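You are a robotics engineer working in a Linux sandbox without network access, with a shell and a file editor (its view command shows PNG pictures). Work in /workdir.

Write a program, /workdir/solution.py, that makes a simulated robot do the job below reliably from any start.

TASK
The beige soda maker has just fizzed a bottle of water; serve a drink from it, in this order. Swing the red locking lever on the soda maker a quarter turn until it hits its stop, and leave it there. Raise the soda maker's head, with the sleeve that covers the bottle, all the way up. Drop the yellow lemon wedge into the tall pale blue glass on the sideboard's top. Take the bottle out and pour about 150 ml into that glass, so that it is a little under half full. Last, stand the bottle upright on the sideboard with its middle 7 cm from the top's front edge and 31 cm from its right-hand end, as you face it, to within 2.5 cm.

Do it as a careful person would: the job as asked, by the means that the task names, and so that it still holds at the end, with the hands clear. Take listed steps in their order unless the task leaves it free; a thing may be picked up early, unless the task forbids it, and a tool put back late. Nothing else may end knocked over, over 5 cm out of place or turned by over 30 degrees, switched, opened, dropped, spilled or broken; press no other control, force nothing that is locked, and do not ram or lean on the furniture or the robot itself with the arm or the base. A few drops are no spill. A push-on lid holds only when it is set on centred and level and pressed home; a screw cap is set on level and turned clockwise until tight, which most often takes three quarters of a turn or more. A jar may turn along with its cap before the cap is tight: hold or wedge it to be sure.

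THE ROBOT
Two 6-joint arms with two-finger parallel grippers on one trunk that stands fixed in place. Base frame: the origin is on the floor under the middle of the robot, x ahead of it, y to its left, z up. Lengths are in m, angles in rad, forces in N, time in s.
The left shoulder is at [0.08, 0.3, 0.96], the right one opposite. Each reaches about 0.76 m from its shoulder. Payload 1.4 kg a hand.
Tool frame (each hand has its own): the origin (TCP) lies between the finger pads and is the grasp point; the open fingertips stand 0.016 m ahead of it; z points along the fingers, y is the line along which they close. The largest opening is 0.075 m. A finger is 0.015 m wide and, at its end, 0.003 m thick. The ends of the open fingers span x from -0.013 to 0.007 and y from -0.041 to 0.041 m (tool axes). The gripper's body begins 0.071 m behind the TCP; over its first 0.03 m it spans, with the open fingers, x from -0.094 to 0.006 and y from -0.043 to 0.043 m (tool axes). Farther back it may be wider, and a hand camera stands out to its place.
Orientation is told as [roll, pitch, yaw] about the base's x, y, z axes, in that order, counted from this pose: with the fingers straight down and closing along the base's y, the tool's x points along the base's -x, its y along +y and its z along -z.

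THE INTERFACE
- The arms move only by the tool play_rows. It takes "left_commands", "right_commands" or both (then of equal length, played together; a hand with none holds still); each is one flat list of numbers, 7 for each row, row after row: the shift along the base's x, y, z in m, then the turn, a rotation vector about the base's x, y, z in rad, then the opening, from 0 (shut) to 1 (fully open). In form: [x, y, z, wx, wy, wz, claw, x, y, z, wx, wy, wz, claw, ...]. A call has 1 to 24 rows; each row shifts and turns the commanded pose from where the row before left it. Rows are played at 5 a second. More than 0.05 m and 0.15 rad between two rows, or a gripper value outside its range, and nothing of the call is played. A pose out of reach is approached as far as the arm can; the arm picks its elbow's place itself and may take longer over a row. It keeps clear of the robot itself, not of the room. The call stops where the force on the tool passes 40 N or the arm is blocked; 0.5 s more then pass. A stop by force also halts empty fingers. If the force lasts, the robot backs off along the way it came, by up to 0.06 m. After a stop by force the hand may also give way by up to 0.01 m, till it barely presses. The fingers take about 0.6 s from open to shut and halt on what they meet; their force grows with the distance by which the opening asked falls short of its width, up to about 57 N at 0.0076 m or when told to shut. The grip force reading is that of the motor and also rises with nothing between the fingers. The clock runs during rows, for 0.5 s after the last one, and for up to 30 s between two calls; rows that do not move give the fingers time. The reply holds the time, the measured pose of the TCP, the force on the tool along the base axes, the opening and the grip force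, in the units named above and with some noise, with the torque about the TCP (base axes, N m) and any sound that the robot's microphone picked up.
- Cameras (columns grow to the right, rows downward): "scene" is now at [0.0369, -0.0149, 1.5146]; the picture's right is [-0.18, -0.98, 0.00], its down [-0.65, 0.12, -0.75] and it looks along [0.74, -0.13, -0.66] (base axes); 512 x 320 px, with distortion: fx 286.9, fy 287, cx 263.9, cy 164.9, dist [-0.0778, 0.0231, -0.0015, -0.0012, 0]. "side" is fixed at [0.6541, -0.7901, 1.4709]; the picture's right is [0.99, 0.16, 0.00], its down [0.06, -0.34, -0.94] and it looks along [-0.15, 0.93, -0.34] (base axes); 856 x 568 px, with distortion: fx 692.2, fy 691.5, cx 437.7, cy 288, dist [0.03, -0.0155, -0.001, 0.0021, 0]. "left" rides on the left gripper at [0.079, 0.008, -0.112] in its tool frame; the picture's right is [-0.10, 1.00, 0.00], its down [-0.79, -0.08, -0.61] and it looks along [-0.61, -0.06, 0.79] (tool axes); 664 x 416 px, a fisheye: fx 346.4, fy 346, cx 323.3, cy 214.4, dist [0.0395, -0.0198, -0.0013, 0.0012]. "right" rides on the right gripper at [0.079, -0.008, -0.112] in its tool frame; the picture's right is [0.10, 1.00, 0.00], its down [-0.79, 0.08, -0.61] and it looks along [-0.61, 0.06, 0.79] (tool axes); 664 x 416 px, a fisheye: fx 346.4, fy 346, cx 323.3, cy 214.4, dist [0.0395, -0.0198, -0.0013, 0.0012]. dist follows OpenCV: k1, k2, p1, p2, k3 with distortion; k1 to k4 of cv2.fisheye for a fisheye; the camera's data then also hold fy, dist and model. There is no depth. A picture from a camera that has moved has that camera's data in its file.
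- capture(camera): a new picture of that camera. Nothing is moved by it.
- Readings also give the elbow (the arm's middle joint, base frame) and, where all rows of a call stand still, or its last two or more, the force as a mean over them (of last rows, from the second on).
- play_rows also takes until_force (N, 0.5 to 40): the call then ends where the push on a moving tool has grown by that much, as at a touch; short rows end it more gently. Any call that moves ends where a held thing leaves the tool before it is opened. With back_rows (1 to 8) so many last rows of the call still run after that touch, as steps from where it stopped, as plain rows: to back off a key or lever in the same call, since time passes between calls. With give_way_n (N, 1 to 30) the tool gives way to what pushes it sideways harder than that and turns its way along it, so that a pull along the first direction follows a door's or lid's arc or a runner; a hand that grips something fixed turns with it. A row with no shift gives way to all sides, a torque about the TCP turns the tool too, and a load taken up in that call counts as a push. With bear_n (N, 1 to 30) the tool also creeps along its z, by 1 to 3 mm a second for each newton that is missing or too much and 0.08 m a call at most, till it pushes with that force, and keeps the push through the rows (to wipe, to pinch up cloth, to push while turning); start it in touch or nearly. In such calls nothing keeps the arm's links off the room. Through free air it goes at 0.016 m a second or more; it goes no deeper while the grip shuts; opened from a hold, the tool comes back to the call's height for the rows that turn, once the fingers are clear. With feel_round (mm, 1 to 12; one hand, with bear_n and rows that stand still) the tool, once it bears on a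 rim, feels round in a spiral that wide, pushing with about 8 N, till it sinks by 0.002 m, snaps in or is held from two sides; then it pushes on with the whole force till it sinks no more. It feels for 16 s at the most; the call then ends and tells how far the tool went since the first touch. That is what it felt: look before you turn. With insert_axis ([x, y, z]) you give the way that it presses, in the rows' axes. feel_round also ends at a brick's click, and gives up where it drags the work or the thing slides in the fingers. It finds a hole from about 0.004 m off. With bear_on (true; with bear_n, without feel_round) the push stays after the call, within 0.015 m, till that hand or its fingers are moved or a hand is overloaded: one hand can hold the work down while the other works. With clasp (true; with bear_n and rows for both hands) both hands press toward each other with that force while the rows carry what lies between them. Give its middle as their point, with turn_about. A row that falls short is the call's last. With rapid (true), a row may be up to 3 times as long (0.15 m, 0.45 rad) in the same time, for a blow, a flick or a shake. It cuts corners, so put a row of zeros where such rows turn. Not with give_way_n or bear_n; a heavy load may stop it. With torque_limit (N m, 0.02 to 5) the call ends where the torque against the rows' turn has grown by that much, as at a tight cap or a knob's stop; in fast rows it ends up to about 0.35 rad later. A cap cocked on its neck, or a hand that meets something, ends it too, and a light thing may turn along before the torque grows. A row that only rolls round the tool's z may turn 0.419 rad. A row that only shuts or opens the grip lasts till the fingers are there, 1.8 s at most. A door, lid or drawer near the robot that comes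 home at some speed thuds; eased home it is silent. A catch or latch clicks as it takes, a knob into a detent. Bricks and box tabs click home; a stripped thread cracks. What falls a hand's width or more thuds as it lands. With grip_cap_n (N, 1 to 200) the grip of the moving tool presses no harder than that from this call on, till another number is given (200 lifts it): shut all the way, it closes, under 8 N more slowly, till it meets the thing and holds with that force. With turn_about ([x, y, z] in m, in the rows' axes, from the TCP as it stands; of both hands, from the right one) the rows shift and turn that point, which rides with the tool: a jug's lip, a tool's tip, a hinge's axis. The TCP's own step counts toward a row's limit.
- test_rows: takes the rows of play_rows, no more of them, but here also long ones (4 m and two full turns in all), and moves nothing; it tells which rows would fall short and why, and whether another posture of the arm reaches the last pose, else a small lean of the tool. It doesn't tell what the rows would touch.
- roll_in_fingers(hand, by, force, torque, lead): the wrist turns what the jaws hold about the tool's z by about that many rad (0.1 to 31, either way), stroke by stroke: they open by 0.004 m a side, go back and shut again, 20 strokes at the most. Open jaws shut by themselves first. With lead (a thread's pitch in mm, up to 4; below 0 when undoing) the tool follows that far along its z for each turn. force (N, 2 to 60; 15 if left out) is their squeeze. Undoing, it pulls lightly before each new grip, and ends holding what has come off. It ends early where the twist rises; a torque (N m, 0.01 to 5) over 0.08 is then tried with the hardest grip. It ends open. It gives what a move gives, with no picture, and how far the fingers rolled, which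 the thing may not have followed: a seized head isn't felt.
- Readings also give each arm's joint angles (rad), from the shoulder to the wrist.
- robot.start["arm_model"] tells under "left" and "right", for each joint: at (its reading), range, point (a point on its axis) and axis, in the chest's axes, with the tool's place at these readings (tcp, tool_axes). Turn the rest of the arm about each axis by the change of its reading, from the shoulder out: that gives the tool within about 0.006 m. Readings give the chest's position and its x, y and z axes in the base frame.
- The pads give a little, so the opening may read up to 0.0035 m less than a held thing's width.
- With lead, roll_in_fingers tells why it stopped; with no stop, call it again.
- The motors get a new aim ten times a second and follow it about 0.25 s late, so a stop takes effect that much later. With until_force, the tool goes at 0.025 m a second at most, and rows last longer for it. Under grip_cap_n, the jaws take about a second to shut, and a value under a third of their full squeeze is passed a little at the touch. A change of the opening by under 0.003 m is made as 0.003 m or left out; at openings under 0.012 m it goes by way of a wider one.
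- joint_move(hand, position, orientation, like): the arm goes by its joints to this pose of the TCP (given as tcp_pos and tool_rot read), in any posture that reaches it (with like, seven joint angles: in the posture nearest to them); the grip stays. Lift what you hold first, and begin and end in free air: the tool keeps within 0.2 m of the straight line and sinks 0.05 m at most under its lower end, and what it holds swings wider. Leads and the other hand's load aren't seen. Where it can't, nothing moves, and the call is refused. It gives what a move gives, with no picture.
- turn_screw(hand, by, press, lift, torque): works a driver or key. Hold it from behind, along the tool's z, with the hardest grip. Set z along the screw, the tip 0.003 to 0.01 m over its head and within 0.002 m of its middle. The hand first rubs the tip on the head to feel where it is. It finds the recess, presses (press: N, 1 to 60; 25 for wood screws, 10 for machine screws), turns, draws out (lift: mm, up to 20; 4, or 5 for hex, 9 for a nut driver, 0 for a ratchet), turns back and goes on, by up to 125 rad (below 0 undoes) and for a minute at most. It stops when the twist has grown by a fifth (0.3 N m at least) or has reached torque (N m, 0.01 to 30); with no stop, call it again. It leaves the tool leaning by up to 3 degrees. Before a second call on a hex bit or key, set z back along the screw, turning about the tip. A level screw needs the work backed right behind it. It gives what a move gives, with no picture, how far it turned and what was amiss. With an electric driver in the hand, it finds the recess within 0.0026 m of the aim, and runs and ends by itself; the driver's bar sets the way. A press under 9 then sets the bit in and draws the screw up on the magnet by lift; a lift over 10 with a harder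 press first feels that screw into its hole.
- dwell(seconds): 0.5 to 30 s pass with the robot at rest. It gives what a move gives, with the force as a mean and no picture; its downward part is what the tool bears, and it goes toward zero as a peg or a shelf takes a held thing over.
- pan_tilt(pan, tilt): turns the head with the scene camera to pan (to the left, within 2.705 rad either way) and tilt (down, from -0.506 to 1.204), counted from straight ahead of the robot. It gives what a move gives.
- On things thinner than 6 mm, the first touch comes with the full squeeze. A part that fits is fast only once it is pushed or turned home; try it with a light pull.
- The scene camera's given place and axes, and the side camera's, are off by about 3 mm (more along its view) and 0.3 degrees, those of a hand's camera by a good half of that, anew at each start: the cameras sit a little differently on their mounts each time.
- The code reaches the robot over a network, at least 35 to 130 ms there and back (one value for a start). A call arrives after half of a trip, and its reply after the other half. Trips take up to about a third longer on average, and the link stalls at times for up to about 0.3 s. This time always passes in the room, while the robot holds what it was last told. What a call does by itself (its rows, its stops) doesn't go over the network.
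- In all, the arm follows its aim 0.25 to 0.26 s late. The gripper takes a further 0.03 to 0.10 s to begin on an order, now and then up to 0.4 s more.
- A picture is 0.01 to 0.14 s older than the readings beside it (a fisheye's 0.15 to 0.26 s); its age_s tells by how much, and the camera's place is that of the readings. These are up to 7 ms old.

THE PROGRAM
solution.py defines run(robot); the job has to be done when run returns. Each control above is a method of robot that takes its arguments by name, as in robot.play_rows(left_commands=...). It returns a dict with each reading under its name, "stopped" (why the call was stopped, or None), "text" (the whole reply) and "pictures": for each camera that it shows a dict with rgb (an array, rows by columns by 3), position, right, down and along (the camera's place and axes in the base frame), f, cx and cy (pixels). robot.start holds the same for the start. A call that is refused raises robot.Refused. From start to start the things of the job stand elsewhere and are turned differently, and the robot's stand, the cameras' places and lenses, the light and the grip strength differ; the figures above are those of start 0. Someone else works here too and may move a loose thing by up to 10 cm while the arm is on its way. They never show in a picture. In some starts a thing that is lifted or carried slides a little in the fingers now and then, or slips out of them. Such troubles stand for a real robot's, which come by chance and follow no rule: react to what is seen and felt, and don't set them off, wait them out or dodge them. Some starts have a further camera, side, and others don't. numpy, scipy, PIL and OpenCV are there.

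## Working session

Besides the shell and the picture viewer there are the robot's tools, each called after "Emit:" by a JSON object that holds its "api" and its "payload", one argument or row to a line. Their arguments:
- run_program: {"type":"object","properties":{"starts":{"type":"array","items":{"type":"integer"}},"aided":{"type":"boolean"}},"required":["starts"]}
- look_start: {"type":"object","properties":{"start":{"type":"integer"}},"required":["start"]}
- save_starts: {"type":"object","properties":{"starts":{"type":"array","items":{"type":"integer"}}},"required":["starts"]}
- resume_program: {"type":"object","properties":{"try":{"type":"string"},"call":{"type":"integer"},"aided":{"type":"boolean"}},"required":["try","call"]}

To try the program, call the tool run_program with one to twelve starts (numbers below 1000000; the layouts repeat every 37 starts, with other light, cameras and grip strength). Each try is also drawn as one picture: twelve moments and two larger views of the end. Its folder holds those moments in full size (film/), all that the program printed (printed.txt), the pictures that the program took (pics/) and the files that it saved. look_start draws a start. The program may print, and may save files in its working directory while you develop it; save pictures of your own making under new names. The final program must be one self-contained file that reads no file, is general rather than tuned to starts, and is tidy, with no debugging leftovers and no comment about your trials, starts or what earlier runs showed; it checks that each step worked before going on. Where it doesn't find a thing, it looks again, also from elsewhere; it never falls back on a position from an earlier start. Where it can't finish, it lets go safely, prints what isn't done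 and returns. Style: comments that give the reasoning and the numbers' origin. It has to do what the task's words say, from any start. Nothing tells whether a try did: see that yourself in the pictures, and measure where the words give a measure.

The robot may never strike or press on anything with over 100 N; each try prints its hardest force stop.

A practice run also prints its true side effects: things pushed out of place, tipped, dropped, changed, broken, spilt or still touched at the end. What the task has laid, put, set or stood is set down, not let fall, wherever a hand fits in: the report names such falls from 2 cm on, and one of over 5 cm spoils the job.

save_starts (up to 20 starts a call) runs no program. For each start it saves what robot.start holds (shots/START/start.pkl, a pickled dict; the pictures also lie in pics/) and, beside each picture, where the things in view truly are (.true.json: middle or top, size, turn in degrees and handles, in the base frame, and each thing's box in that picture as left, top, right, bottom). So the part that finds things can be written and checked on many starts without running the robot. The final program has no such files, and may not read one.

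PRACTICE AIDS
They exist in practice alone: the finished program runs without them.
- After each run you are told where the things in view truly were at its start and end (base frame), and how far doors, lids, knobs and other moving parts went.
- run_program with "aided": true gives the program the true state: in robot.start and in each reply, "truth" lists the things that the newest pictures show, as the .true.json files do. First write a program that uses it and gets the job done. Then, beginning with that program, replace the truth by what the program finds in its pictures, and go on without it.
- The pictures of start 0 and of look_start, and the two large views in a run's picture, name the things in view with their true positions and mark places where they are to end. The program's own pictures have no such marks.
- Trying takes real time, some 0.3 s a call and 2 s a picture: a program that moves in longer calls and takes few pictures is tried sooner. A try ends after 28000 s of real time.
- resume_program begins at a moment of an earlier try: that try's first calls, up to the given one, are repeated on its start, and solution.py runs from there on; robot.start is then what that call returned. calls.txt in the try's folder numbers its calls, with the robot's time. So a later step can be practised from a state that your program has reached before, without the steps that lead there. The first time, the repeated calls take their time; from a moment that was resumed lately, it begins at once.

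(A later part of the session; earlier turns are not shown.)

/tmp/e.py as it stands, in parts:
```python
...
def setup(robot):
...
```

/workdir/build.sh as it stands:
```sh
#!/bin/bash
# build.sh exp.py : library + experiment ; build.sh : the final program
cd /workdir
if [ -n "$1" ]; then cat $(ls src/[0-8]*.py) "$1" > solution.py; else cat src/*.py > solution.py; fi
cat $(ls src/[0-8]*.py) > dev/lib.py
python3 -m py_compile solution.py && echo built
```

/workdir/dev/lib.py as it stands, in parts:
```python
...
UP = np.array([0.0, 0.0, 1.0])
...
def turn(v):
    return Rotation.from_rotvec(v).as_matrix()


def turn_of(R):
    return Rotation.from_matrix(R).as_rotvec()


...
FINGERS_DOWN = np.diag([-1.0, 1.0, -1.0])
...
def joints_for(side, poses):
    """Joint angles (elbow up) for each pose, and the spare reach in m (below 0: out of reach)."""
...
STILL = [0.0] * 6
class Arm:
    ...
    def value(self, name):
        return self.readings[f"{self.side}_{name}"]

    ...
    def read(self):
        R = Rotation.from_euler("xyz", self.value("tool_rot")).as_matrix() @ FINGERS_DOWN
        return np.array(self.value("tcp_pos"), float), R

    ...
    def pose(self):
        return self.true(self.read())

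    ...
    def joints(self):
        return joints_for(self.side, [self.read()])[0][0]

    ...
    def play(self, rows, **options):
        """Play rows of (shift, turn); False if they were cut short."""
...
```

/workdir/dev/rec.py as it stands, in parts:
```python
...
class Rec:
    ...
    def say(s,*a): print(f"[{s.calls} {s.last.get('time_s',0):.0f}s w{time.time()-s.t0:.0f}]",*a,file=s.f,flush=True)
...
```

```bash
cd /workdir; cat src/30_arm.py; cat dev/exp_common.py dev/rec.py dev/e1.py
```

```text
# ---------------------------------------------------------------- one arm

# The joints act like springs with dry friction. Both were measured against the robot's readings.
STIFFNESS = np.array([80.0, 80.0, 80.0, 16.0, 10.0, 10.0])       # N m per rad
FRICTION = np.array([3.0, 12.5, 7.0, 6.5, 4.5, 4.5]) / 1000      # rad by which a joint stops short
STILL = [0.0] * 6


class Arm:
    """Moves one hand. Poses are true ones: the motors' readings, put right by what the camera found."""

    def __init__(self, robot, readings, side):
        self.robot, self.readings, self.side = robot, readings, side
        self.error = np.zeros(6)                         # from the stance as read to the true one
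        self.opening = min(1.0, self.gap() / FULL_GAP)
        self.load = np.zeros((0, 4))                     # balls that fill what the hand carries
        self.push_at = np.zeros(3)                       # where the push acts, in the tool frame
        self.start_afresh()

    def start_afresh(self):
        self.told = self.read()                          # the pose that the robot last was told
        self.goal = self.told                            # the pose that it is meant to read
        self.lead = (np.zeros(3), np.eye(3))             # what trim() found it has to be told on top
        self.slack = np.zeros(6)                         # the way each joint last went, -1 to 1
        self.push = np.zeros(3)                          # the force that the hand is meant to exert

    def value(self, name):
        return self.readings[f"{self.side}_{name}"]

    def gap(self):
        return float(self.value("finger_gap"))

    def read(self):
        R = Rotation.from_euler("xyz", self.value("tool_rot")).as_matrix() @ FINGERS_DOWN
        return np.array(self.value("tcp_pos"), float), R

    def true(self, pose):
        return poses_of(self.side, stance_of(self.side, [pose]) + self.error)[0]

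    def pose(self):
        return self.true(self.read())

    def as_read(self, poses):
        return poses_of(self.side, stance_of(self.side, poses) - self.error)

    def joints(self):
        return joints_for(self.side, [self.read()])[0][0]

    def balls(self, gap=None):
        return np.vstack([hand_balls(self.side, self.gap() if gap is None else gap), self.load])

    def rate(self, poses, blocks, balls):
        """Least spare reach and least clearance over these poses."""
        spare = joints_for(self.side, self.as_read(poses))[1].min()
        return spare, clearance(self.side, joints_for(self.side, poses)[0], balls, blocks).min()

    def rows_for(self, q):
        """Rows that bring the joints to q, against their friction and with the push."""
        P, R, _ = links_at(self.side, q + np.vstack([np.zeros(6), 1e-4 * np.eye(6)]))
        spot = P + R @ self.push_at
        torque = (spot[1:] - spot[0]) @ self.push / 1e-4
        q = q + FRICTION * self.slack + torque / STIFFNESS
        (p,), (R,), _ = links_at(self.side, q)
        rows = []
        for p, R in between(self.told, (p + self.lead[0], self.lead[1] @ R), 0.048, 0.145):
            rows.append([*(p - self.told[0]), *turn_of(R @ self.told[1].T)])
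            self.told = (p, R)
        return rows

    def rows_through(self, poses, speed, push=None):
        """Rows through the poses at that speed (m/s), while the push changes to the one given."""
        step, angle = speed / 5, min(0.13, speed * 1.2)
        fine = along([self.goal] + self.as_read(poses), min(step / 5, 0.002), angle / 5)
        # Near full stretch the true hand strays from its readings unless the elbow goes slowly.
        bend = np.maximum(joints_for(self.side, fine)[0][:, 2] - FOREARM_KINK, 0.25)
        cost = np.cumsum([0] + [max(np.linalg.norm(b[0] - a[0]) / step, np.linalg.norm(turn_of(b[1] @ a[1].T)) / angle,
                                    elbow / 0.11) for a, b, elbow in zip(fine, fine[1:], np.abs(np.diff(np.log(bend))))])
        push = self.push if push is None else np.asarray(push, float)
        count = max(1, int(np.ceil(max(cost[-1], np.linalg.norm(push - self.push) / 4))))  # 4 N fill a row
        picks = [np.abs(cost - c).argmin() for c in np.linspace(0, cost[-1], count + 1)[:-1]] + [-1]
        Q, rows = joints_for(self.side, [fine[k] for k in picks])[0], []
        for before, q, self.push in zip(Q, Q[1:], np.linspace(self.push, push, count + 1)[1:]):
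            self.slack = np.clip(self.slack + (q - before) / 0.0015, -1, 1)
            rows += self.rows_for(q)
        self.goal = fine[-1]
        return rows

    def play(self, rows, **options):
        """Play rows of (shift, turn); False if they were cut short."""
        for first in range(0, len(rows), 24):
            flat = [float(v) for row in rows[first:first + 24] for v in (*row, self.opening)]
            reply = self.robot.play_rows(**{f"{self.side}_commands": flat}, **options)
            self.readings.update(reply)
            if reply["stopped"] or any("out of reach" in name for name in reply):
                self.start_afresh()
                return False
        return True

    def follow(self, poses, speed=0.12, rest=0, push=None, **options):
        return self.play(self.rows_through(poses, speed, push) + [STILL] * rest, **options)

    def miss(self):
        """Shift and turn from where the hand reads to where it is meant to."""
        p, R = self.read()
        return self.goal[0] - p, turn_of(self.goal[1] @ R.T)

    def trim(self, within=0.0015, times=3):
        """In free air, make up what the hand still misses its goal by."""
        for _ in range(times):
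            d, w = self.miss()
            if np.linalg.norm(d) < within and np.linalg.norm(w) < 12 * within:
                return
            q, now = joints_for(self.side, [self.goal, self.read()])[0]
            self.slack = np.where(np.abs(q - now) > 0.002, np.sign(q - now), self.slack)
            share = min(0.85, 0.02 / np.linalg.norm(d))
            self.lead = (self.lead[0] + share * d, turn(share * w) @ self.lead[1])
            self.play(self.rows_for(q))

    def set_gap(self, gap, **options):
        self.opening = float(np.clip(gap / FULL_GAP, 0, 1))
        self.play([STILL] * 3, **options)

    def way_to(self, pose, blocks, wanted=0.03):
        """Poses of a clear way from here to that pose, or None."""
        (start, goal), balls = joints_for(self.side, [self.true(self.goal), pose])[0], self.balls()
        if joints_for(self.side, self.as_read([pose]))[1][0] < 0.001:
            return None
        way = find_way(start, goal, lambda Q: clearance(self.side, Q, balls, blocks), wanted)
        if way is None:
            return None
        Q = np.concatenate([joint_line(a, b, 0.02)[1:] for a, b in zip(way, way[1:])])
        return list(zip(*links_at(self.side, Q)[:2]))[:-1] + [pose]

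    def travel(self, pose, blocks, speed=0.15, rest=2):
        way = self.way_to(pose, blocks) or self.way_to(pose, blocks, 0.015)
        if way is None:
            raise Trouble(f"the {self.side} hand has no clear way")
        if not self.follow(way, speed, rest):
            raise Trouble(f"the {self.side} hand was stopped on its way")

    def look(self):
        """A picture from this hand, with its own fingers masked. The hand has to be at rest."""
        reply = self.robot.capture(camera=self.side)
        self.readings.update(reply)
        view, (p, R) = View(reply["pictures"][self.side]), self.read()
        body = rounded_box((-0.094, 0.008), (-0.043, 0.043), (-0.16, -0.066))
        for solid in (finger_points(self.gap(), 1), finger_points(self.gap(), -1), body):
            view.hidden |= view.cover(p + solid @ R.T, 6)
        true_p, true_R = self.pose()
        view.correct(true_p + true_R @ R.T @ (view.eye - p) - view.eye, true_R @ R.T)
        return view

    def learn(self, view, x):
        """Take over that the camera of this view was off by the shift x[:3] and the turn x[3:6]."""
        (p, R), twist = self.pose(), turn(x[3:6])
        found = (view.eye + x[:3] + twist @ (p - view.eye), twist @ R)
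        self.error = np.subtract(*stance_of(self.side, [found, self.read()]))
        view.correct(x[:3], twist)
import sys;sys.path[:0]=['/workdir','/workdir/dev']
from rec import Rec
from geo import frame
def setup(robot):
    global rec,arms,maker,rd
    rec=Rec(robot);rd=dict(robot.start);arms={s:Arm(rec,rd,s) for s in SIDE}
    st=rec.restored()
    if st:
        for k in SIDE:
            a=arms[k];a.__dict__.update(st[k])
            if 'lead' not in st[k]: a.lead=(a.told[0]-a.goal[0],a.told[1]@a.goal[1].T)
            if 'shift' in st[k]:
                p,R=a.read();a.error=np.subtract(*stance_of(k,[(p+a.shift,a.twist@R),(p,R)]));del a.shift,a.twist
        rec.say('restored')
    rec.snap=lambda:{k:{n:v for n,v in arms[k].__dict__.items() if n not in('robot','readings')} for k in SIDE}
    cap('scene')
    T=rec.T;c=T['soda maker catch'];h=T['soda maker head'];d=np.array(c['pivot'][:2])-h['handles'][0][:2]
    yaw=np.arctan2(d[1],d[0])-np.arctan2(-0.058,0.114)
    if abs(wrap(4*yaw+np.pi)%np.pi)<0.04 or abs(wrap(4*yaw+np.pi)%np.pi)>np.pi-0.04: yaw=deg(45*round(np.degrees(yaw)/45))
    o=np.array(c['pivot'])-about(2,yaw)@PIVOT
    maker=Maker(o[0],o[1],yaw);maker.lever=deg(c['now']);maker.lift=0.135-h['now']
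def cap(c,tag=None):
    if tag is not None: rec.tag=tag
    r=rec.capture(camera=c);rd.update(r);return r
def state(a,tag=''):
    p,R=a.read();T=rec.T
    rec.say(tag,a.side,'at',maker.local(a.pose()[0]),'err',((p-a.goal[0])*1000).round(1),np.degrees(turn_of(R@a.goal[1].T)).round(1),'lead',(a.lead[0]*1000).round(0),'F',a.value('force'),'gap',a.gap(),a.value('grasp_force'),'| lever',T['soda maker catch']['now'],'head',T['soda maker head']['now'])
def fix(a,tag='',bottle=True):
    rec.tag=tag;v=a.look();D=maker.solids(bottle=bottle)
    f=seek(v,lambda x:as_seen(D,v.eye,x),np.zeros(6),np.r_[[0.008]*3,[0.05]*3],44)
    if f.score>0.55: a.learn(v,f.x)
    rec.say('fix',tag,round(f.score,2),len(f.hits),'err',errs(a))
def world(bottle=True):
    g=rec.T['tall glass']['centre']
    B=maker.body_blocks()+maker.head_blocks()+maker.lever_blocks()+[post(g,0.036,TOP,0.99),block(maker.place([0.04,0.6,0]),maker.yaw,0.25,1.0,0,TOP),block(maker.place([0.17,0.67,0]),maker.yaw,0.2,0.5,0,1.25)]
    return B+(bottle_blocks(maker.place([0,0,BASE_TOP])) if bottle else [])

def st(a,tag): cap('scene',tag);state(a,tag)
def fix_head(a,tag='',bottle=True):
    rec.tag=tag;v=a.look();best=None
    for lift in np.arange(0,0.136,0.015):
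        f=seek(v,lambda x:as_seen(maker.solids(lift=x[6],bottle=bottle),v.eye,x),np.r_[np.zeros(6),lift],np.r_[[0.005]*3,[0.03]*3,0.008],24,scales=(1.0,),rolls=(0.0,),tries=1)
        if best is None or f.score>best.score: best=f
    rec.say('fixhead',tag,round(best.score,2),'lift',best.x[6].round(4),'true',round(0.135-rec.T['soda maker head']['now'],4))
    if best.score>0.5: a.learn(v,best.x);maker.lift=best.x[6]
def errs(a): return (a.error*[57.3,1000,1000,57.3,57.3,57.3]).round(1),((a.pose()[0]-a.read()[0])*1000).round(1)
# development only: logs calls and keeps pictures with the truth
import pickle,time,sys,glob,os
import numpy as np
np.set_printoptions(precision=4,suppress=True,linewidth=200)
def key(r): return (round(r.get('time_s',0),1),tuple(r['left_tcp_pos']),tuple(r['right_tcp_pos']))
class Rec:
    def __init__(s,robot):
        s._r=robot;s.t0=time.time();s.start=robot.start;s.Refused=robot.Refused;s.n=0;s.calls=0;s.f=open('log.txt','w');s.last=dict(robot.start);s.tag=''
        s.T={};s.take(robot.start.get('truth',[]));s.raw=open('raw.txt','w');s.snap=None;s.states=open('states.pkl','wb')
    def take(s,L):
        for t in L:
            if t.get('centre',[0,0,0])[2]<1.45: s.T[t['name']]=t
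    def say(s,*a): print(f"[{s.calls} {s.last.get('time_s',0):.0f}s w{time.time()-s.t0:.0f}]",*a,file=s.f,flush=True)
    def restored(s):
        if 'left_tcp_pos' not in s.start: return None
        k=key(s.start);out=None
        for f in sorted(glob.glob('/workdir/runs/*/states.pkl')):
            with open(f,'rb') as h:
                try:
                    while 1:
                        kk,st=pickle.load(h)
                        if -0.1<k[0]-kk[0]<1.5 and np.abs(np.array(kk[1:])-k[1:]).max()<0.0012: out=st
                except Exception: pass
        return out
    def __getattr__(s,name):
        f=getattr(s._r,name)
        def call(**kw):
            r=f(**kw);s.calls+=1;s.last.update(r)
            s.take(r.get('truth',[]))
            if s.snap and 'left_tcp_pos' in r: pickle.dump((key(r),s.snap()),s.states);s.states.flush()
            print(s.calls,name,{k:(len(v)//7 if k.endswith('commands') else v) for k,v in kw.items()},r['text'].replace('\n',' | '),file=s.raw,flush=True)
            extra=[l for l in r['text'].split('\n') if not l.startswith(('left_','right_','chest','head','time_s','left joints','right joints','stops so far','taken'))]
            if extra and name!='test_rows': s.say('   !!',extra)
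            if name=='capture':
                c=kw['camera'];s.n+=1
                pickle.dump({'cam':r['pictures'][c],'read':{k:v for k,v in s.last.items() if k not in('pictures','truth')},'T':dict(s.T),'name':c,'tag':s.tag,'call':s.calls},open(f'cap{s.n:02d}_{c}_{s.tag}.pkl','wb'))
            return r
        return call
def run(robot):
    setup(robot);a=arms['right'];a.push_at=np.zeros(3)
    p,R=a.true(a.goal);P=(p-0.012*UP,R);side=R[:,1]
    a.follow([P],0.03,1,push=0*UP)
    def lag(t): return round(1000*np.linalg.norm(t[0]-a.read()[0])),round(np.degrees(np.linalg.norm(turn_of(t[1]@a.read()[1].T))),1)
    def load(F):
        while abs(a.push[2]+F)>1e-6:
            a.follow([P],1.0,0,push=a.push+np.clip(-F*UP-a.push,-3,3))
    def test(name,rows,**opt):
        l=lag(a.told);ok=a.play(rows,**opt);rec.say(name,l,'ok' if ok else 'BLOCK',a.value('force'));return ok
    load(9)
    z=a.told[0]-a.read()[0];w=turn_of(a.told[1]@a.read()[1].T);wig=np.r_[z,w]*0.1
    for name,rows,opt in (('1still',[STILL],{}),('wiggle',[STILL,STILL,list(wig),list(-wig)],{}),('rapid',[STILL]*3,{'rapid':True}),('until',[STILL]*3,{'until_force':40}),('torque',[STILL]*3,{'torque_limit':5}),('2still',[STILL]*2,{}),('3still',[STILL]*3,{})):
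        load(9);test(name,rows,**opt)
    load(0)
    for name,row,n in (('pos',[0,0,-0.02,0,0,0],6),('ang',[0,0,0,*(0.05*side*np.sign(side@w))],6)):
        for k in range(n):
            a.told=(a.told[0]+row[:3],turn(row[3:])@a.told[1]);a.play([row])
            if k>=1 and not test(name,[STILL]*3): break
```

```bash
cd /workdir; ls runs; for r in 026 027 028 029; do echo == $r; cat runs/${r}_start23/log.txt | cut -c1-220 | head -50; done; cat dev/lag.py
```

```text
003_start0
004_start0
005_start23
006_start23
007_start23
008_start23
009_start23
010_start23
011_start23
012_start23
013_start23
014_start0
014_start23
015_start23
016_start23
017_start23
018_start23
019_start23
020_start23
021_start23
022_start23
023_start23
024_start23
025_start23
026_start23
027_start23
028_start23
029_start23
== 026
[0 260s w0] restored
[4 269s w32]    !! ['stopped in row 10 (right hand): the arm was blocked; the commanded pose is now the measured one']
[6 271s w42] 0.56 out lag [-4.  1. 14.] 15 true lag [-5.  5. 31.] 32 miss [-7. -0. 16.] F [-5.2, 0.3, -4.8] spare [0.0727]
[8 273s w46] 0.56 up lag [-9.  3. 32.] 33 true lag [-8.  6. 50.] 51 miss [-8.  1. 23.] F [-3.1, 1.4, -11.3] spare [0.0766]
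[10 275s w54] 0.6 out lag [-4.  2. 13.] 13 true lag [-5.  6. 30.] 31 miss [-7. -0. 18.] F [-7.7, 1.4, -6.0] spare [0.0765]
[11 276s w58]    !! ['stopped in row 2 (right hand): the arm was blocked; the commanded pose is now the measured one']
[12 276s w59] 0.6 up lag [-6.  3. 78.] 79 true lag [12.  2. 92.] 93 miss [0. 0. 0.] F [0.4, 0.1, -2.0] spare [0.0925]
[13 278s w62] [ 0.6561 -0.4043  1.0404] [1.4, 0.4, -3.0]
[14 279s w65] [ 0.6561 -0.4043  1.0402] [0.7, -0.1, -2.1]
[15 280s w69] [ 0.6559 -0.4041  1.0402] [0.5, 0.0, -2.4]
== 027
[0 266s w0] restored
[2 268s w7]    !! ['stopped in row 3 (right hand): the arm was blocked; the commanded pose is now the measured one']
[2 268s w7] slow1 3 lag [-20.   4. 109.] 19.8 miss [-0.  2. 46.] F [1.1, 0.4, -1.8] BLOCK
[3 270s w13]    !! ['stopped in row 3 (right hand): the arm was blocked; the commanded pose is now the measured one']
[4 272s w21]    !! ['stopped in row 8 (right hand): the arm was blocked; the commanded pose is now the measured one']
[4 272s w21] slow2 8 lag [-10.   3.  66.] 11.6 miss [-7.  2. 62.] F [0.6, -0.4, -1.7] BLOCK
[7 276s w32]    !! ['stopped in row 1 (right hand): the arm was blocked; the commanded pose is now the measured one']
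[8 278s w40]    !! ['stopped in row 6 (right hand): the arm was blocked; the commanded pose is now the measured one']
[8 278s w40] slow3 6 lag [-6.  2. 64.] 11.1 miss [-4. -1. 61.] F [0.3, -0.7, -2.2] BLOCK
[10 281s w49]    !! ['stopped in row 1 (right hand): the arm was blocked; the commanded pose is now the measured one']
[11 283s w57]    !! ['stopped in row 6 (right hand): the arm was blocked; the commanded pose is now the measured one']
[11 283s w57] slow4 6 lag [-1. -0. 56.] 10.9 miss [-2.  0. 64.] F [0.4, 0.0, -1.5] BLOCK
[14 286s w68]    !! ['stopped in row 1 (right hand): the arm was blocked; the commanded pose is now the measured one']
[15 289s w76]   back 10 lag [-14.   3.   9.] 1.0 miss [-17.   4.  14.] F [-0.8, 0.0, -4.5] 
[16 292s w86]    !! ['stopped in row 10 (right hand): the arm was blocked; the commanded pose is now the measured one']
[16 292s w86] upend 10 lag [-2.  1. 57.] 10.6 miss [-3.  1. 65.] F [0.2, -0.1, -1.9] BLOCK
[19 295s w95]    !! ['stopped in row 1 (right hand): the arm was blocked; the commanded pose is now the measured one']
[20 298s w103]   back 10 lag [-12.   2.  12.] 1.1 miss [-16.   1.  16.] F [-6.1, 0.5, -8.9] 
[21 302s w114]    !! ['stopped in row 13 (right hand): the arm was blocked; the commanded pose is now the measured one']
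[21 302s w114] still 13 lag [-1.  0. 57.] 10.7 miss [-2. -1. 65.] F [0.0, -0.7, -3.5] BLOCK
[26 307s w133]   back 6 lag [-15.  -1.  74.] 11.9 miss [-13.   3.  18.] F [-5.2, -0.4, -7.3] 
[27 310s w142]    !! ['stopped in row 10 (right hand): the arm was blocked; the commanded pose is now the measured one']
[27 310s w142] rapid 10 lag [ -1.  -2. 118.] 21.3 miss [ 3.  1. 66.] F [-0.5, -0.5, -1.5] BLOCK
[31 314s w154]    !! ['stopped in row 1 (right hand): the arm was blocked; the commanded pose is now the measured one']
[32 317s w162]   back 9 lag [-12.   2.   6.] 0.8 miss [-15.   3.  11.] F [-7.6, 0.7, -9.6] 
[33 320s w174]    !! ['stopped in row 10 (right hand): the arm was blocked; the commanded pose is now the measured one']
[33 320s w174] give 10 lag [-0. -1. 54.] 10.3 miss [-1. -0. 62.] F [-0.6, -0.6, -2.0] BLOCK
[37 324s w186]    !! ['stopped in row 1 (right hand): the arm was blocked; the commanded pose is now the measured one']
[38 327s w193]   back 9 lag [-12.   2.   9.] 0.8 miss [-16.   1.  14.] F [-5.1, 1.4, -9.2] 
[39 330s w203]    !! ['stopped in row 10 (right hand): the arm was blocked; the commanded pose is now the measured one']
[39 330s w203] torque 10 lag [ 1.  1. 55.] 10.6 miss [-1. -0. 63.] F [0.3, 0.0, -1.7] BLOCK
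[41 332s w211]    !! ['stopped in row 1 (right hand): the arm was blocked; the commanded pose is now the measured one']
== 028
[0 266s w0] restored
[2 268s w7] up8 6 lag [-16.   2.  66.] 10.8 miss [1. 1. 3.] F [-2.5, -0.1, -10.3] 
[3 270s w10]    !! ['stopped in row 2 (right hand): the arm was blocked; the commanded pose is now the measured one']
[3 270s w10]    still 2 lag [-16.   4. 109.] 19.0 miss [ 1.  2. 46.] F [0.0, 0.3, -1.9] BLOCK
== 029
[0 260s w0] restored
[6 266s w14] 1still (91, np.float64(15.5)) ok [-2.3, -0.8, 8.6]
[7 267s w19] wiggle (91, np.float64(15.5)) ok [-1.7, -0.1, 7.2]
[8 268s w22] rapid (91, np.float64(15.5)) ok [-1.3, -0.4, 7.3]
[9 270s w25] until (91, np.float64(15.5)) ok [-2.4, -0.4, 7.5]
[10 271s w28] torque (91, np.float64(15.5)) ok [-1.2, -0.5, 7.9]
[11 272s w30] 2still (91, np.float64(15.4)) ok [-1.6, 0.4, 8.4]
[12 273s w33] 3still (91, np.float64(15.5)) ok [-0.9, -0.1, 7.3]
[18 278s w49] pos (47, np.float64(6.9)) ok [-1.5, -1.0, 6.9]
[20 281s w54] pos (66, np.float64(10.6)) ok [-2.5, -1.2, 8.4]
[22 283s w61] pos (86, np.float64(14.4)) ok [-2.8, -0.5, 11.6]
[24 285s w67] pos (105, np.float64(18.3)) ok [-2.1, -1.9, 12.2]
[26 287s w72] pos (123, np.float64(21.8)) ok [-4.1, -2.0, 14.3]
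[27 288s w76]    !! ['stopped in row 1 (right hand): the arm was blocked; the commanded pose is now the measured one']
[29 290s w83] ang (1, np.float64(0.9)) ok [0.2, -0.3, -2.2]
[31 293s w89] ang (1, np.float64(1.0)) ok [0.2, 0.0, -1.8]
[33 295s w95] ang (2, np.float64(1.0)) ok [0.6, -0.6, -2.4]
[35 297s w100] ang (3, np.float64(0.8)) ok [1.2, -0.3, -2.7]
[37 299s w105] ang (3, np.float64(1.2)) ok [1.5, 0.7, -2.8]
import sys,pickle,glob,re;sys.path[:0]=['/workdir','/workdir/dev']
from lib import *
np.set_printoptions(precision=1,suppress=True,linewidth=200)
def lags(d,side):
    S=[]
    with open(d+'/states.pkl','rb') as h:
        try:
            while 1: S.append(pickle.load(h))
        except Exception: pass
    L=[l for l in open(d+'/raw.txt') if 'left_tcp_pos' in l]
    for (k,st),l in zip(S,L):
        if side+'_commands' not in l: continue
        g=lambda n:np.array(eval(re.search(side+'_'+n+r': (\[.*?\])',l).group(1)))
        p=g('tcp_pos');R=Rotation.from_euler('xyz',g('tool_rot')).as_matrix()@FINGERS_DOWN;t=st[side]['told']
        yield l.split(' time_s')[0],(t[0]-p)*1000,np.degrees(turn_of(t[1]@R.T)),g('force'),g('ft_torque'),'BLOCK' if 'blocked' in l else ''
if __name__=='__main__':
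    for x in lags(glob.glob(f'/workdir/runs/{sys.argv[1]}*')[0],sys.argv[2]): print(x[0],x[1],round(np.linalg.norm(x[1])),x[2],round(np.linalg.norm(x[2]),1),x[3],x[5])
```

```bash
cd /workdir; tail -3 runs/027_start23/raw.txt | cut -c1-1500; grep -h -i "blocked" runs/02*/raw.txt | head -3 | cut -c1-1500
```

```text
39 play_rows {'right_commands': 10, 'torque_limit': 5} time_s: 329.8 | left_tcp_pos: [0.3425, 0.3015, 1.0607] | left_tool_rot: [0.049, -1.182, -0.042] | left_force: [-0.2, 0.1, 0.1] | left_ft_torque: [-0.02, 0.02, 0.01] | left_finger_gap: 0.0746 | left_grasp_force: 0.0 | left_joint angles: [0.005, -0.806, 0.0, 2.419, 0.347, 1.587, -0.014] | left_elbow: [-0.1111, 0.301, 1.1431] | right_tcp_pos: [0.5727, -0.39, 1.0368] | right_tool_rot: [0.023, -1.513, -0.192] | right_force: [0.3, 0.0, -1.7] | right_ft_torque: [-0.01, -0.17, 0.0] | right_finger_gap: 0.0338 | right_grasp_force: 56.9 | right_joint angles: [-0.176, 0.169, 0.0, 2.164, -0.703, 1.564, 0.002] | right_elbow: [0.1231, -0.3112, 1.22] | right joints allow a turn about the tool's z of: [1.92, -1.92] | chest position: [0.0002, -0.0, 0.96] | chest axes: [[1.0, 0.0, -0.0001], [0.0, 1.0, 0.0001], [0.0001, -0.0001, 1.0]] | head pan, tilt: [-0.291, 0.803] | stops so far: 17 | stopped in row 10 (right hand): the arm was blocked; the commanded pose is now the measured one
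40 play_rows {'right_commands': 2} time_s: 330.8 | left_tcp_pos: [0.3425, 0.3015, 1.0607] | left_tool_rot: [0.049, -1.182, -0.042] | left_force: [-0.8, 0.4, 0.2] | left_ft_torque: [-0.01, -0.03, 0.01] | left_finger_gap: 0.0746 | left_grasp_force: 0.1 | left_joint angles: [0.005, -0.806, 0.0, 2.419, 0.347, 1.587, -0.014] | left_elbow: [-0.1111, 0.301, 1.1431] | right_tcp_pos: [0.5718, -0.3898, 1.0355] | right_tool_rot: [0.018, -1.499, -0.187] | right_force: [-4.4, 1.4, -8.7] | right_ft_torque: [-0.01, -0.31, 0.0] | right_finger_gap: 0.0338 | right_grasp_force: 56.5 | right_joint angles: [-0.176, 0.166, 0.0, 2.159, -0.684, 1.564, 0.0] | right_elbow: [0.1231, -0.3112, 1.22] | right joints allow a turn about the tool's z of: [1.92, -1.92] | chest position: [0.0002, -0.0, 0.96] | chest axes: [[1.0, 0.0, -0.0001], [0.0, 1.0, 0.0001], [0.0001, -0.0001, 1.0]] | head pan, tilt: [-0.291, 0.803] | stops so far: 17
41 play_rows {'right_commands': 1} time_s: 332.2 | left_tcp_pos: [0.3425, 0.3015, 1.0607] | left_tool_rot: [0.049, -1.182, -0.042] | left_force: [0.7, -0.5, -0.1] | left_ft_torque: [0.01, 0.04, 0.02] | left_finger_gap: 0.0746 | left_grasp_force: 0.1 | left_joint angles: [0.005, -0.806, 0.0, 2.419, 0.347, 1.587, -0.014] | left_elbow: [-0.1111, 0.301, 1.1431] | right_tcp_pos: [0.5665, -0.3897, 1.0165] | right_tool_rot: [0.019, -1.424, -0.19] | right_force: [-0.6, -0.6, -1.8] | right_ft_torque: [-0.02, -0.25, 0.0] | right_finger_gap: 0.0338 | right_grasp_force: 57.2 | right_joint angles: [-0.176, 0.168, 0.0, 2.162, -0.611, 1.566, 0.002] | right_elbow: [0.1231, -0.3112, 1.22] | right joints allow a turn about the tool's z of: [1.92, -1.92] | chest position: [0.0002, -0.0, 0.96] | chest axes: [[1.0, 0.0, -0.0001], [0.0, 1.0, 0.0001], [0.0001, -0.0001, 1.0]] | head pan, tilt: [-0.291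, 0.803] | stops so far: 18 | stopped in row 1 (right hand): the arm was blocked; the commanded pose is now the measured one
10 play_rows {'right_commands': 2} time_s: 251.7 | left_tcp_pos: [0.3425, 0.3016, 1.0605] | left_tool_rot: [0.049, -1.182, -0.042] | left_force: [-0.7, 0.9, 0.4] | left_ft_torque: [-0.02, -0.02, 0.01] | left_finger_gap: 0.0746 | left_grasp_force: 0.2 | left_joint angles: [0.005, -0.806, 0.0, 2.419, 0.347, 1.587, -0.014] | left_elbow: [-0.1108, 0.301, 1.1429] | right_tcp_pos: [0.6383, -0.0006, 1.0918] | right_tool_rot: [3.077, -1.434, -2.592] | right_force: [0.4, 0.0, 0.6] | right_ft_torque: [0.0, 0.07, 0.1] | right_finger_gap: 0.0502 | right_grasp_force: 53.3 | right_joint angles: [0.475, 0.59, 0.0, 1.529, -0.684, 1.562, 0.01] | right_elbow: [0.208, -0.2239, 1.179] | right joints allow a turn about the tool's z of: [1.92, -1.92] | chest position: [0.0001, 0.0001, 0.96] | chest axes: [[1.0, 0.0, 0.0], [0.0, 1.0, 0.0], [0.0, 0.0, 1.0]] | head pan, tilt: [-0.291, 0.803] | stops so far: 1 | stopped in row 2 (right hand): the arm was blocked; the commanded pose is now the measured one
13 play_rows {'right_commands': 14} time_s: 281.9 | left_tcp_pos: [0.3425, 0.3016, 1.0606] | left_tool_rot: [0.049, -1.182, -0.042] | left_force: [0.3, 0.6, 0.3] | left_mean force: [-0.11, 0.28, 0.07] | left_ft_torque: [0.01, 0.0, 0.01] | left_finger_gap: 0.0746 | left_grasp_force: 0.1 | left_joint angles: [0.005, -0.806, 0.0, 2.419, 0.347, 1.587, -0.014] | left_elbow: [-0.1111, 0.301, 1.1431] | right_tcp_pos: [0.7401, -0.4212, 1.1144] | right_tool_rot: [0.366, -1.538, -0.539] | right_force: [2.0, -0.1, -1.7] | right_mean force: [12.89, -2.22, -2.07] | right_ft_torque: [-0.05, -0.21, 0.01] | right_finger_gap: 0.0339 | right_grasp_force: 57.5 | right_joint angles: [-0.178,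 0.75, 0.0, 1.011, -0.159, 1.564, 0.012] | right_elbow: [0.2568, -0.3361, 1.1532] | right joints allow a turn about the tool's z of: [1.92, -1.92] | chest position: [0.0002, -0.0, 0.96] | chest axes: [[1.0, 0.0, -0.0001], [0.0, 1.0, 0.0001], [0.0001, -0.0001, 1.0]] | head pan, tilt: [-0.291, 0.803] | stops so far: 2 | stopped in row 14 (right hand): the arm was blocked; the commanded pose is now the measured one
26 play_rows {'right_commands': 1, 'give_way_n': 30} time_s: 284.1 | left_tcp_pos: [0.3426, 0.3013, 1.0605] | left_tool_rot: [0.049, -1.182, -0.044] | left_force: [0.2, 0.8, -1.3] | left_ft_torque: [-0.02, -0.02, -0.02] | left_finger_gap: 0.0746 | left_grasp_force: 0.0 | left_joint angles: [0.007, -0.806, 0.0, 2.419, 0.347, 1.587, -0.014] | left_elbow: [-0.1111, 0.301, 1.1431] | right_tcp_pos: [0.5305, -0.0623, 1.1006] | right_tool_rot: [3.03, -1.397, -2.557] | right_force: [1.0, 0.0, 0.6] | right_ft_torque: [0.09, -0.06, 0.01] | right_finger_gap: 0.0338 | right_grasp_force: 57.0 | right_joint angles: [0.464, 0.154, 0.0, 2.149, -0.904, 1.566, 0.021] | right_elbow: [0.1141, -0.2729, 1.2208] | right joints allow a turn about the tool's z of: [1.92, -1.92] | chest position: [0.0001, 0.0001, 0.96] | chest axes: [[1.0, 0.0, 0.0], [0.0, 1.0, 0.0], [0.0, 0.0, 1.0]] | head pan, tilt: [-0.291, 0.803] | stops so far: 2 | stopped in row 1 (right hand): the arm was blocked; the commanded pose is now the measured one
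```

```bash
cd /workdir; cat > dev/e1.py <<'E'
def run(robot):
    setup(robot);a=arms['right'];T0=a.told;t=[rd['time_s']]
    def rep(name,ok):
        p,R=a.read();dq=joints_for('right',[a.told])[0][0]-a.joints()
        rec.say(name,'ok' if ok else 'BLOCK','dt',round(rd['time_s']-t[0],1),'lag',((a.told[0]-p)*1000).round(0),round(np.degrees(np.linalg.norm(turn_of(a.told[1]@R.T))),1),'dq',dq.round(3),'p',p,'F',a.value('force'));t[0]=rd['time_s']
        return ok
    def jm(name,pose):
        e=Rotation.from_matrix(pose[1]@FINGERS_DOWN.T).as_euler('xyz')
        try: r=rec.joint_move(hand='right',position=[float(x) for x in pose[0]],orientation=[float(x) for x in e],like=list(a.value('joint angles')))
        except robot.Refused as x: rec.say('refused',x);return False
        rd.update(r);a.told=pose;return rep('jm '+name,not r['stopped'])
    def rows(name,rs,**o):
        told=a.told
        for r in rs: told=(told[0]+np.array(r[:3]),turn(r[3:])@told[1])
        ok=a.play(rs,**o);a.told=told;rep(name,ok)
        if not ok: jm('back',T0)
        return ok
    rep('start',True)
    rd.update(rec.dwell(seconds=0.5));rep('dwell',True)
    z=T0[1][:,2]
    jm('roll',(T0[0],turn(0.08*z)@T0[1]))
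    jm('down',(T0[0]-0.03*UP,T0[1]))
    jm('up',T0)
    jm('same',T0)
    rows('roll1',[[0,0,0,*(0.05*z)]])
    rows('roll3',[[0,0,0,*(-0.02*z)]]*3)
    rows('still1',[STILL])
    rows('down1',[[0,0,-0.03,0,0,0]])
    rows('up3',[[0,0,0.01,0,0,0]]*3)
    rows('up1 3mm',[[0,0,0.003,0,0,0]])
    rows('still2+up 3mm',[STILL,STILL,[0,0,0.003,0,0,0]])
    rows('still2+down 6mm',[STILL,STILL,[0,0,-0.006,0,0,0]])
E
cat dev/exp_common.py dev/e1.py > /tmp/e.py; ./build.sh /tmp/e.py
```

```text
built
```

Emit:
{"api": "resume_program", "payload": {
  "try": "026_start23",
  "call": 232,
  "aided": true
}}

```text
start 23: the program ran to its end; ended at 282 s after 16 calls; force stops 0; side effects: soda bottle is still touched; picture: runs/030_start23/film.png
truly, at the start (base frame, m): soda maker catch middle [0.706, -0.026, 1.176], turned to 0.0 degrees (shut 0.0, open 90.0); soda maker head middle [0.657, 0.027, 1.132], slid to 0.135 (shut 0.0, open 0.138); lemon wedge middle [0.568, 0.121, 0.867], turned -161.0 degrees; tall glass middle [0.622, -0.183, 0.925], turned 136.0 degrees; soda bottle middle [0.656, 0.027, 0.989], turned 180.0 degrees; sideboard top [0.511, 0.76, 0.86], turned -180.0 degrees; filter spigot middle [0.644, 0.287, 1.044], turned to 0.0 degrees (shut 0.0, open 60.0); linen cupboard drawer middle [0.624, 0.1, 0.733], slid to 0.0 (shut 0.0, open 0.304); water filter middle [0.734, 0.287, 0.99], turned -90.0 degrees; dispenser knob middle [0.606, 0.62, 1.026], turned to 0.0 degrees (shut 0.0, open 360.0); filter reservoir middle [0.756, 0.287, 1.145], turned -90.0 degrees; cereal dispenser middle [0.676, 0.62, 1.035], turned -90.0 degrees
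truly, at the end (base frame, m): soda maker catch middle [0.699, -0.051, 1.176], turned to 90.0 degrees (shut 0.0, open 90.0); soda maker head middle [0.641, -0.006, 1.267], slid to 0.0003 (shut 0.0, open 0.138); lemon wedge middle [0.613, -0.195, 0.884], turned 99.0 degrees; tall glass middle [0.622, -0.183, 0.925], turned 136.0 degrees; soda bottle middle [0.577, -0.396, 1.109], turned 155.0 degrees; sideboard top [0.511, 0.76, 0.86], turned -180.0 degrees; filter spigot middle [0.644, 0.287, 1.044], turned to 0.0 degrees (shut 0.0, open 60.0); fizz button middle [0.645, -0.005, 1.294], slid to -0.0 (shut 0.0, open 0.003); dispenser knob middle [0.606, 0.62, 1.026], turned to 0.0 degrees (shut 0.0, open 360.0); filter reservoir middle [0.756, 0.287, 1.145], turned -90.0 degrees; water filter middle [0.734, 0.287, 0.99], turned -90.0 degrees
truly, parts that move: soda maker catch turns from 0 (shut) to 90 (open) degrees: 0 at the start, 0 to 90 on the way, 90 at the end; soda maker head slides from 0 (shut) to 138 (open) mm: 135 at the start, 0.3 to 135 on the way, 0.3 at the end; filter spigot turns from 0 (shut) to 60 (open) degrees: 0 at the start, 0 to 0 on the way, 0 at the end; linen cupboard drawer slides from 0 (shut) to 304 (open) mm: 0 at the start, 0 to 0 on the way, 0 at the end; dispenser knob turns from 0 (shut) to 360 (open) degrees: 0 at the start, 0 to 0 on the way, 0 at the end; fizz button slides from 0 (shut) to 3 (open) mm: -0 at the start, -0 to -0 on the way, -0 at the end
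```

```bash
cd /workdir; cut -c1-230 runs/030_start23/log.txt
```

```text
[0 266s w0] restored
[1 266s w2] start ok dt 0.0 lag [-11.   2.  56.] 9.5 dq [ 0.001 -0.028 -0.033 -0.105  0.002  0.002] p [ 0.5708 -0.3915  1.2485] F [-8.2, 0.9, -10.0]
[2 267s w5] dwell ok dt 1.3 lag [-11.   3.  55.] 9.6 dq [ 0.002 -0.028 -0.031 -0.109  0.003  0.002] p [ 0.5707 -0.3918  1.2488] F [-4.2, 1.2, -7.6]
[3 268s w7] jm roll ok dt 0.9 lag [-11.   2.  55.] 9.8 dq [-0.002 -0.029 -0.026 -0.117 -0.     0.004] p [ 0.5709 -0.3906  1.249 ] F [0.5, 0.0, -6.0]
[4 269s w10] jm down ok dt 0.9 lag [-13.   4.  64.] 11.2 dq [ 0.004 -0.042 -0.024 -0.129  0.001 -0.004] p [ 0.5721 -0.3928  1.2102] F [5.0, -1.7, -1.3]
[5 270s w13] jm up ok dt 1.0 lag [-11.   4.  58.] 9.6 dq [ 0.004 -0.028 -0.041 -0.098  0.001 -0.004] p [ 0.5709 -0.3926  1.2463] F [-2.0, -0.4, -8.3]
[6 271s w14] jm same ok dt 0.8 lag [-11.   3.  58.] 9.6 dq [ 0.003 -0.028 -0.041 -0.098  0.001 -0.004] p [ 0.5709 -0.3925  1.2464] F [-1.5, -0.4, -6.3]
[7 272s w17] roll1 ok dt 0.9 lag [-11.   3.  60.] 10.3 dq [-0.001 -0.028 -0.038 -0.113 -0.006  0.005] p [ 0.5707 -0.3917  1.2443] F [-4.7, 0.1, -9.2]
[8 273s w21] roll3 ok dt 1.2 lag [-11.   3.  60.] 10.3 dq [ 0.002 -0.028 -0.037 -0.115 -0.005 -0.009] p [ 0.5706 -0.3924  1.2444] F [-2.1, -0.3, -6.7]
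[9 274s w23] still1 ok dt 0.9 lag [-11.   3.  60.] 10.3 dq [ 0.002 -0.028 -0.036 -0.115 -0.005 -0.009] p [ 0.5706 -0.3924  1.2445] F [-2.7, 0.1, -5.9]
[10 275s w26]    !! ['stopped in row 1 (right hand): the arm was blocked; the commanded pose is now the measured one']
[10 275s w26] down1 BLOCK dt 1.3 lag [-12.   5. 108.] 19.5 dq [ 0.006 -0.06  -0.041 -0.239 -0.002 -0.008] p [ 0.5714 -0.394   1.1663] F [0.7, -0.4, -1.5]
[11 276s w30] jm back ok dt 0.9 lag [-15.   4.  64.] 10.7 dq [ 0.002 -0.041 -0.033 -0.112 -0.001 -0.001] p [ 0.5744 -0.3928  1.2401] F [0.2, 0.6, -8.6]
[12 277s w33] up3 ok dt 1.3 lag [-10.   4.  52.] 9.3 dq [ 0.003 -0.018 -0.034 -0.11  -0.002 -0.001] p [ 0.5691 -0.3927  1.2823] F [-4.7, 1.4, -10.1]
[13 278s w35] up1 3mm ok dt 0.8 lag [-12.   4.  57.] 10.1 dq [ 0.003 -0.024 -0.033 -0.119 -0.    -0.001] p [ 0.5711 -0.3927  1.2806] F [-5.0, 1.0, -9.5]
[14 280s w38] still2+up 3mm ok dt 1.3 lag [-12.   4.  56.] 10.0 dq [ 0.003 -0.026 -0.029 -0.12   0.001 -0.001] p [ 0.5717 -0.3927  1.2843] F [-4.9, 1.1, -8.7]
[15 281s w42]    !! ['stopped in row 3 (right hand): the arm was blocked; the commanded pose is now the measured one']
[15 281s w42] still2+down 6mm BLOCK dt 1.7 lag [-15.   5.  99.] 18.7 dq [ 0.003 -0.053 -0.025 -0.249 -0.004 -0.   ] p [ 0.575  -0.3942  1.2354] F [1.4, -0.1, -2.4]
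[16 282s w45] jm back ok dt 0.9 lag [-18.   4.  67.] 11.5 dq [ 0.001 -0.054 -0.017 -0.13  -0.002 -0.003] p [ 0.5775 -0.3929  1.2372] F [7.7, -1.4, -0.5]
```

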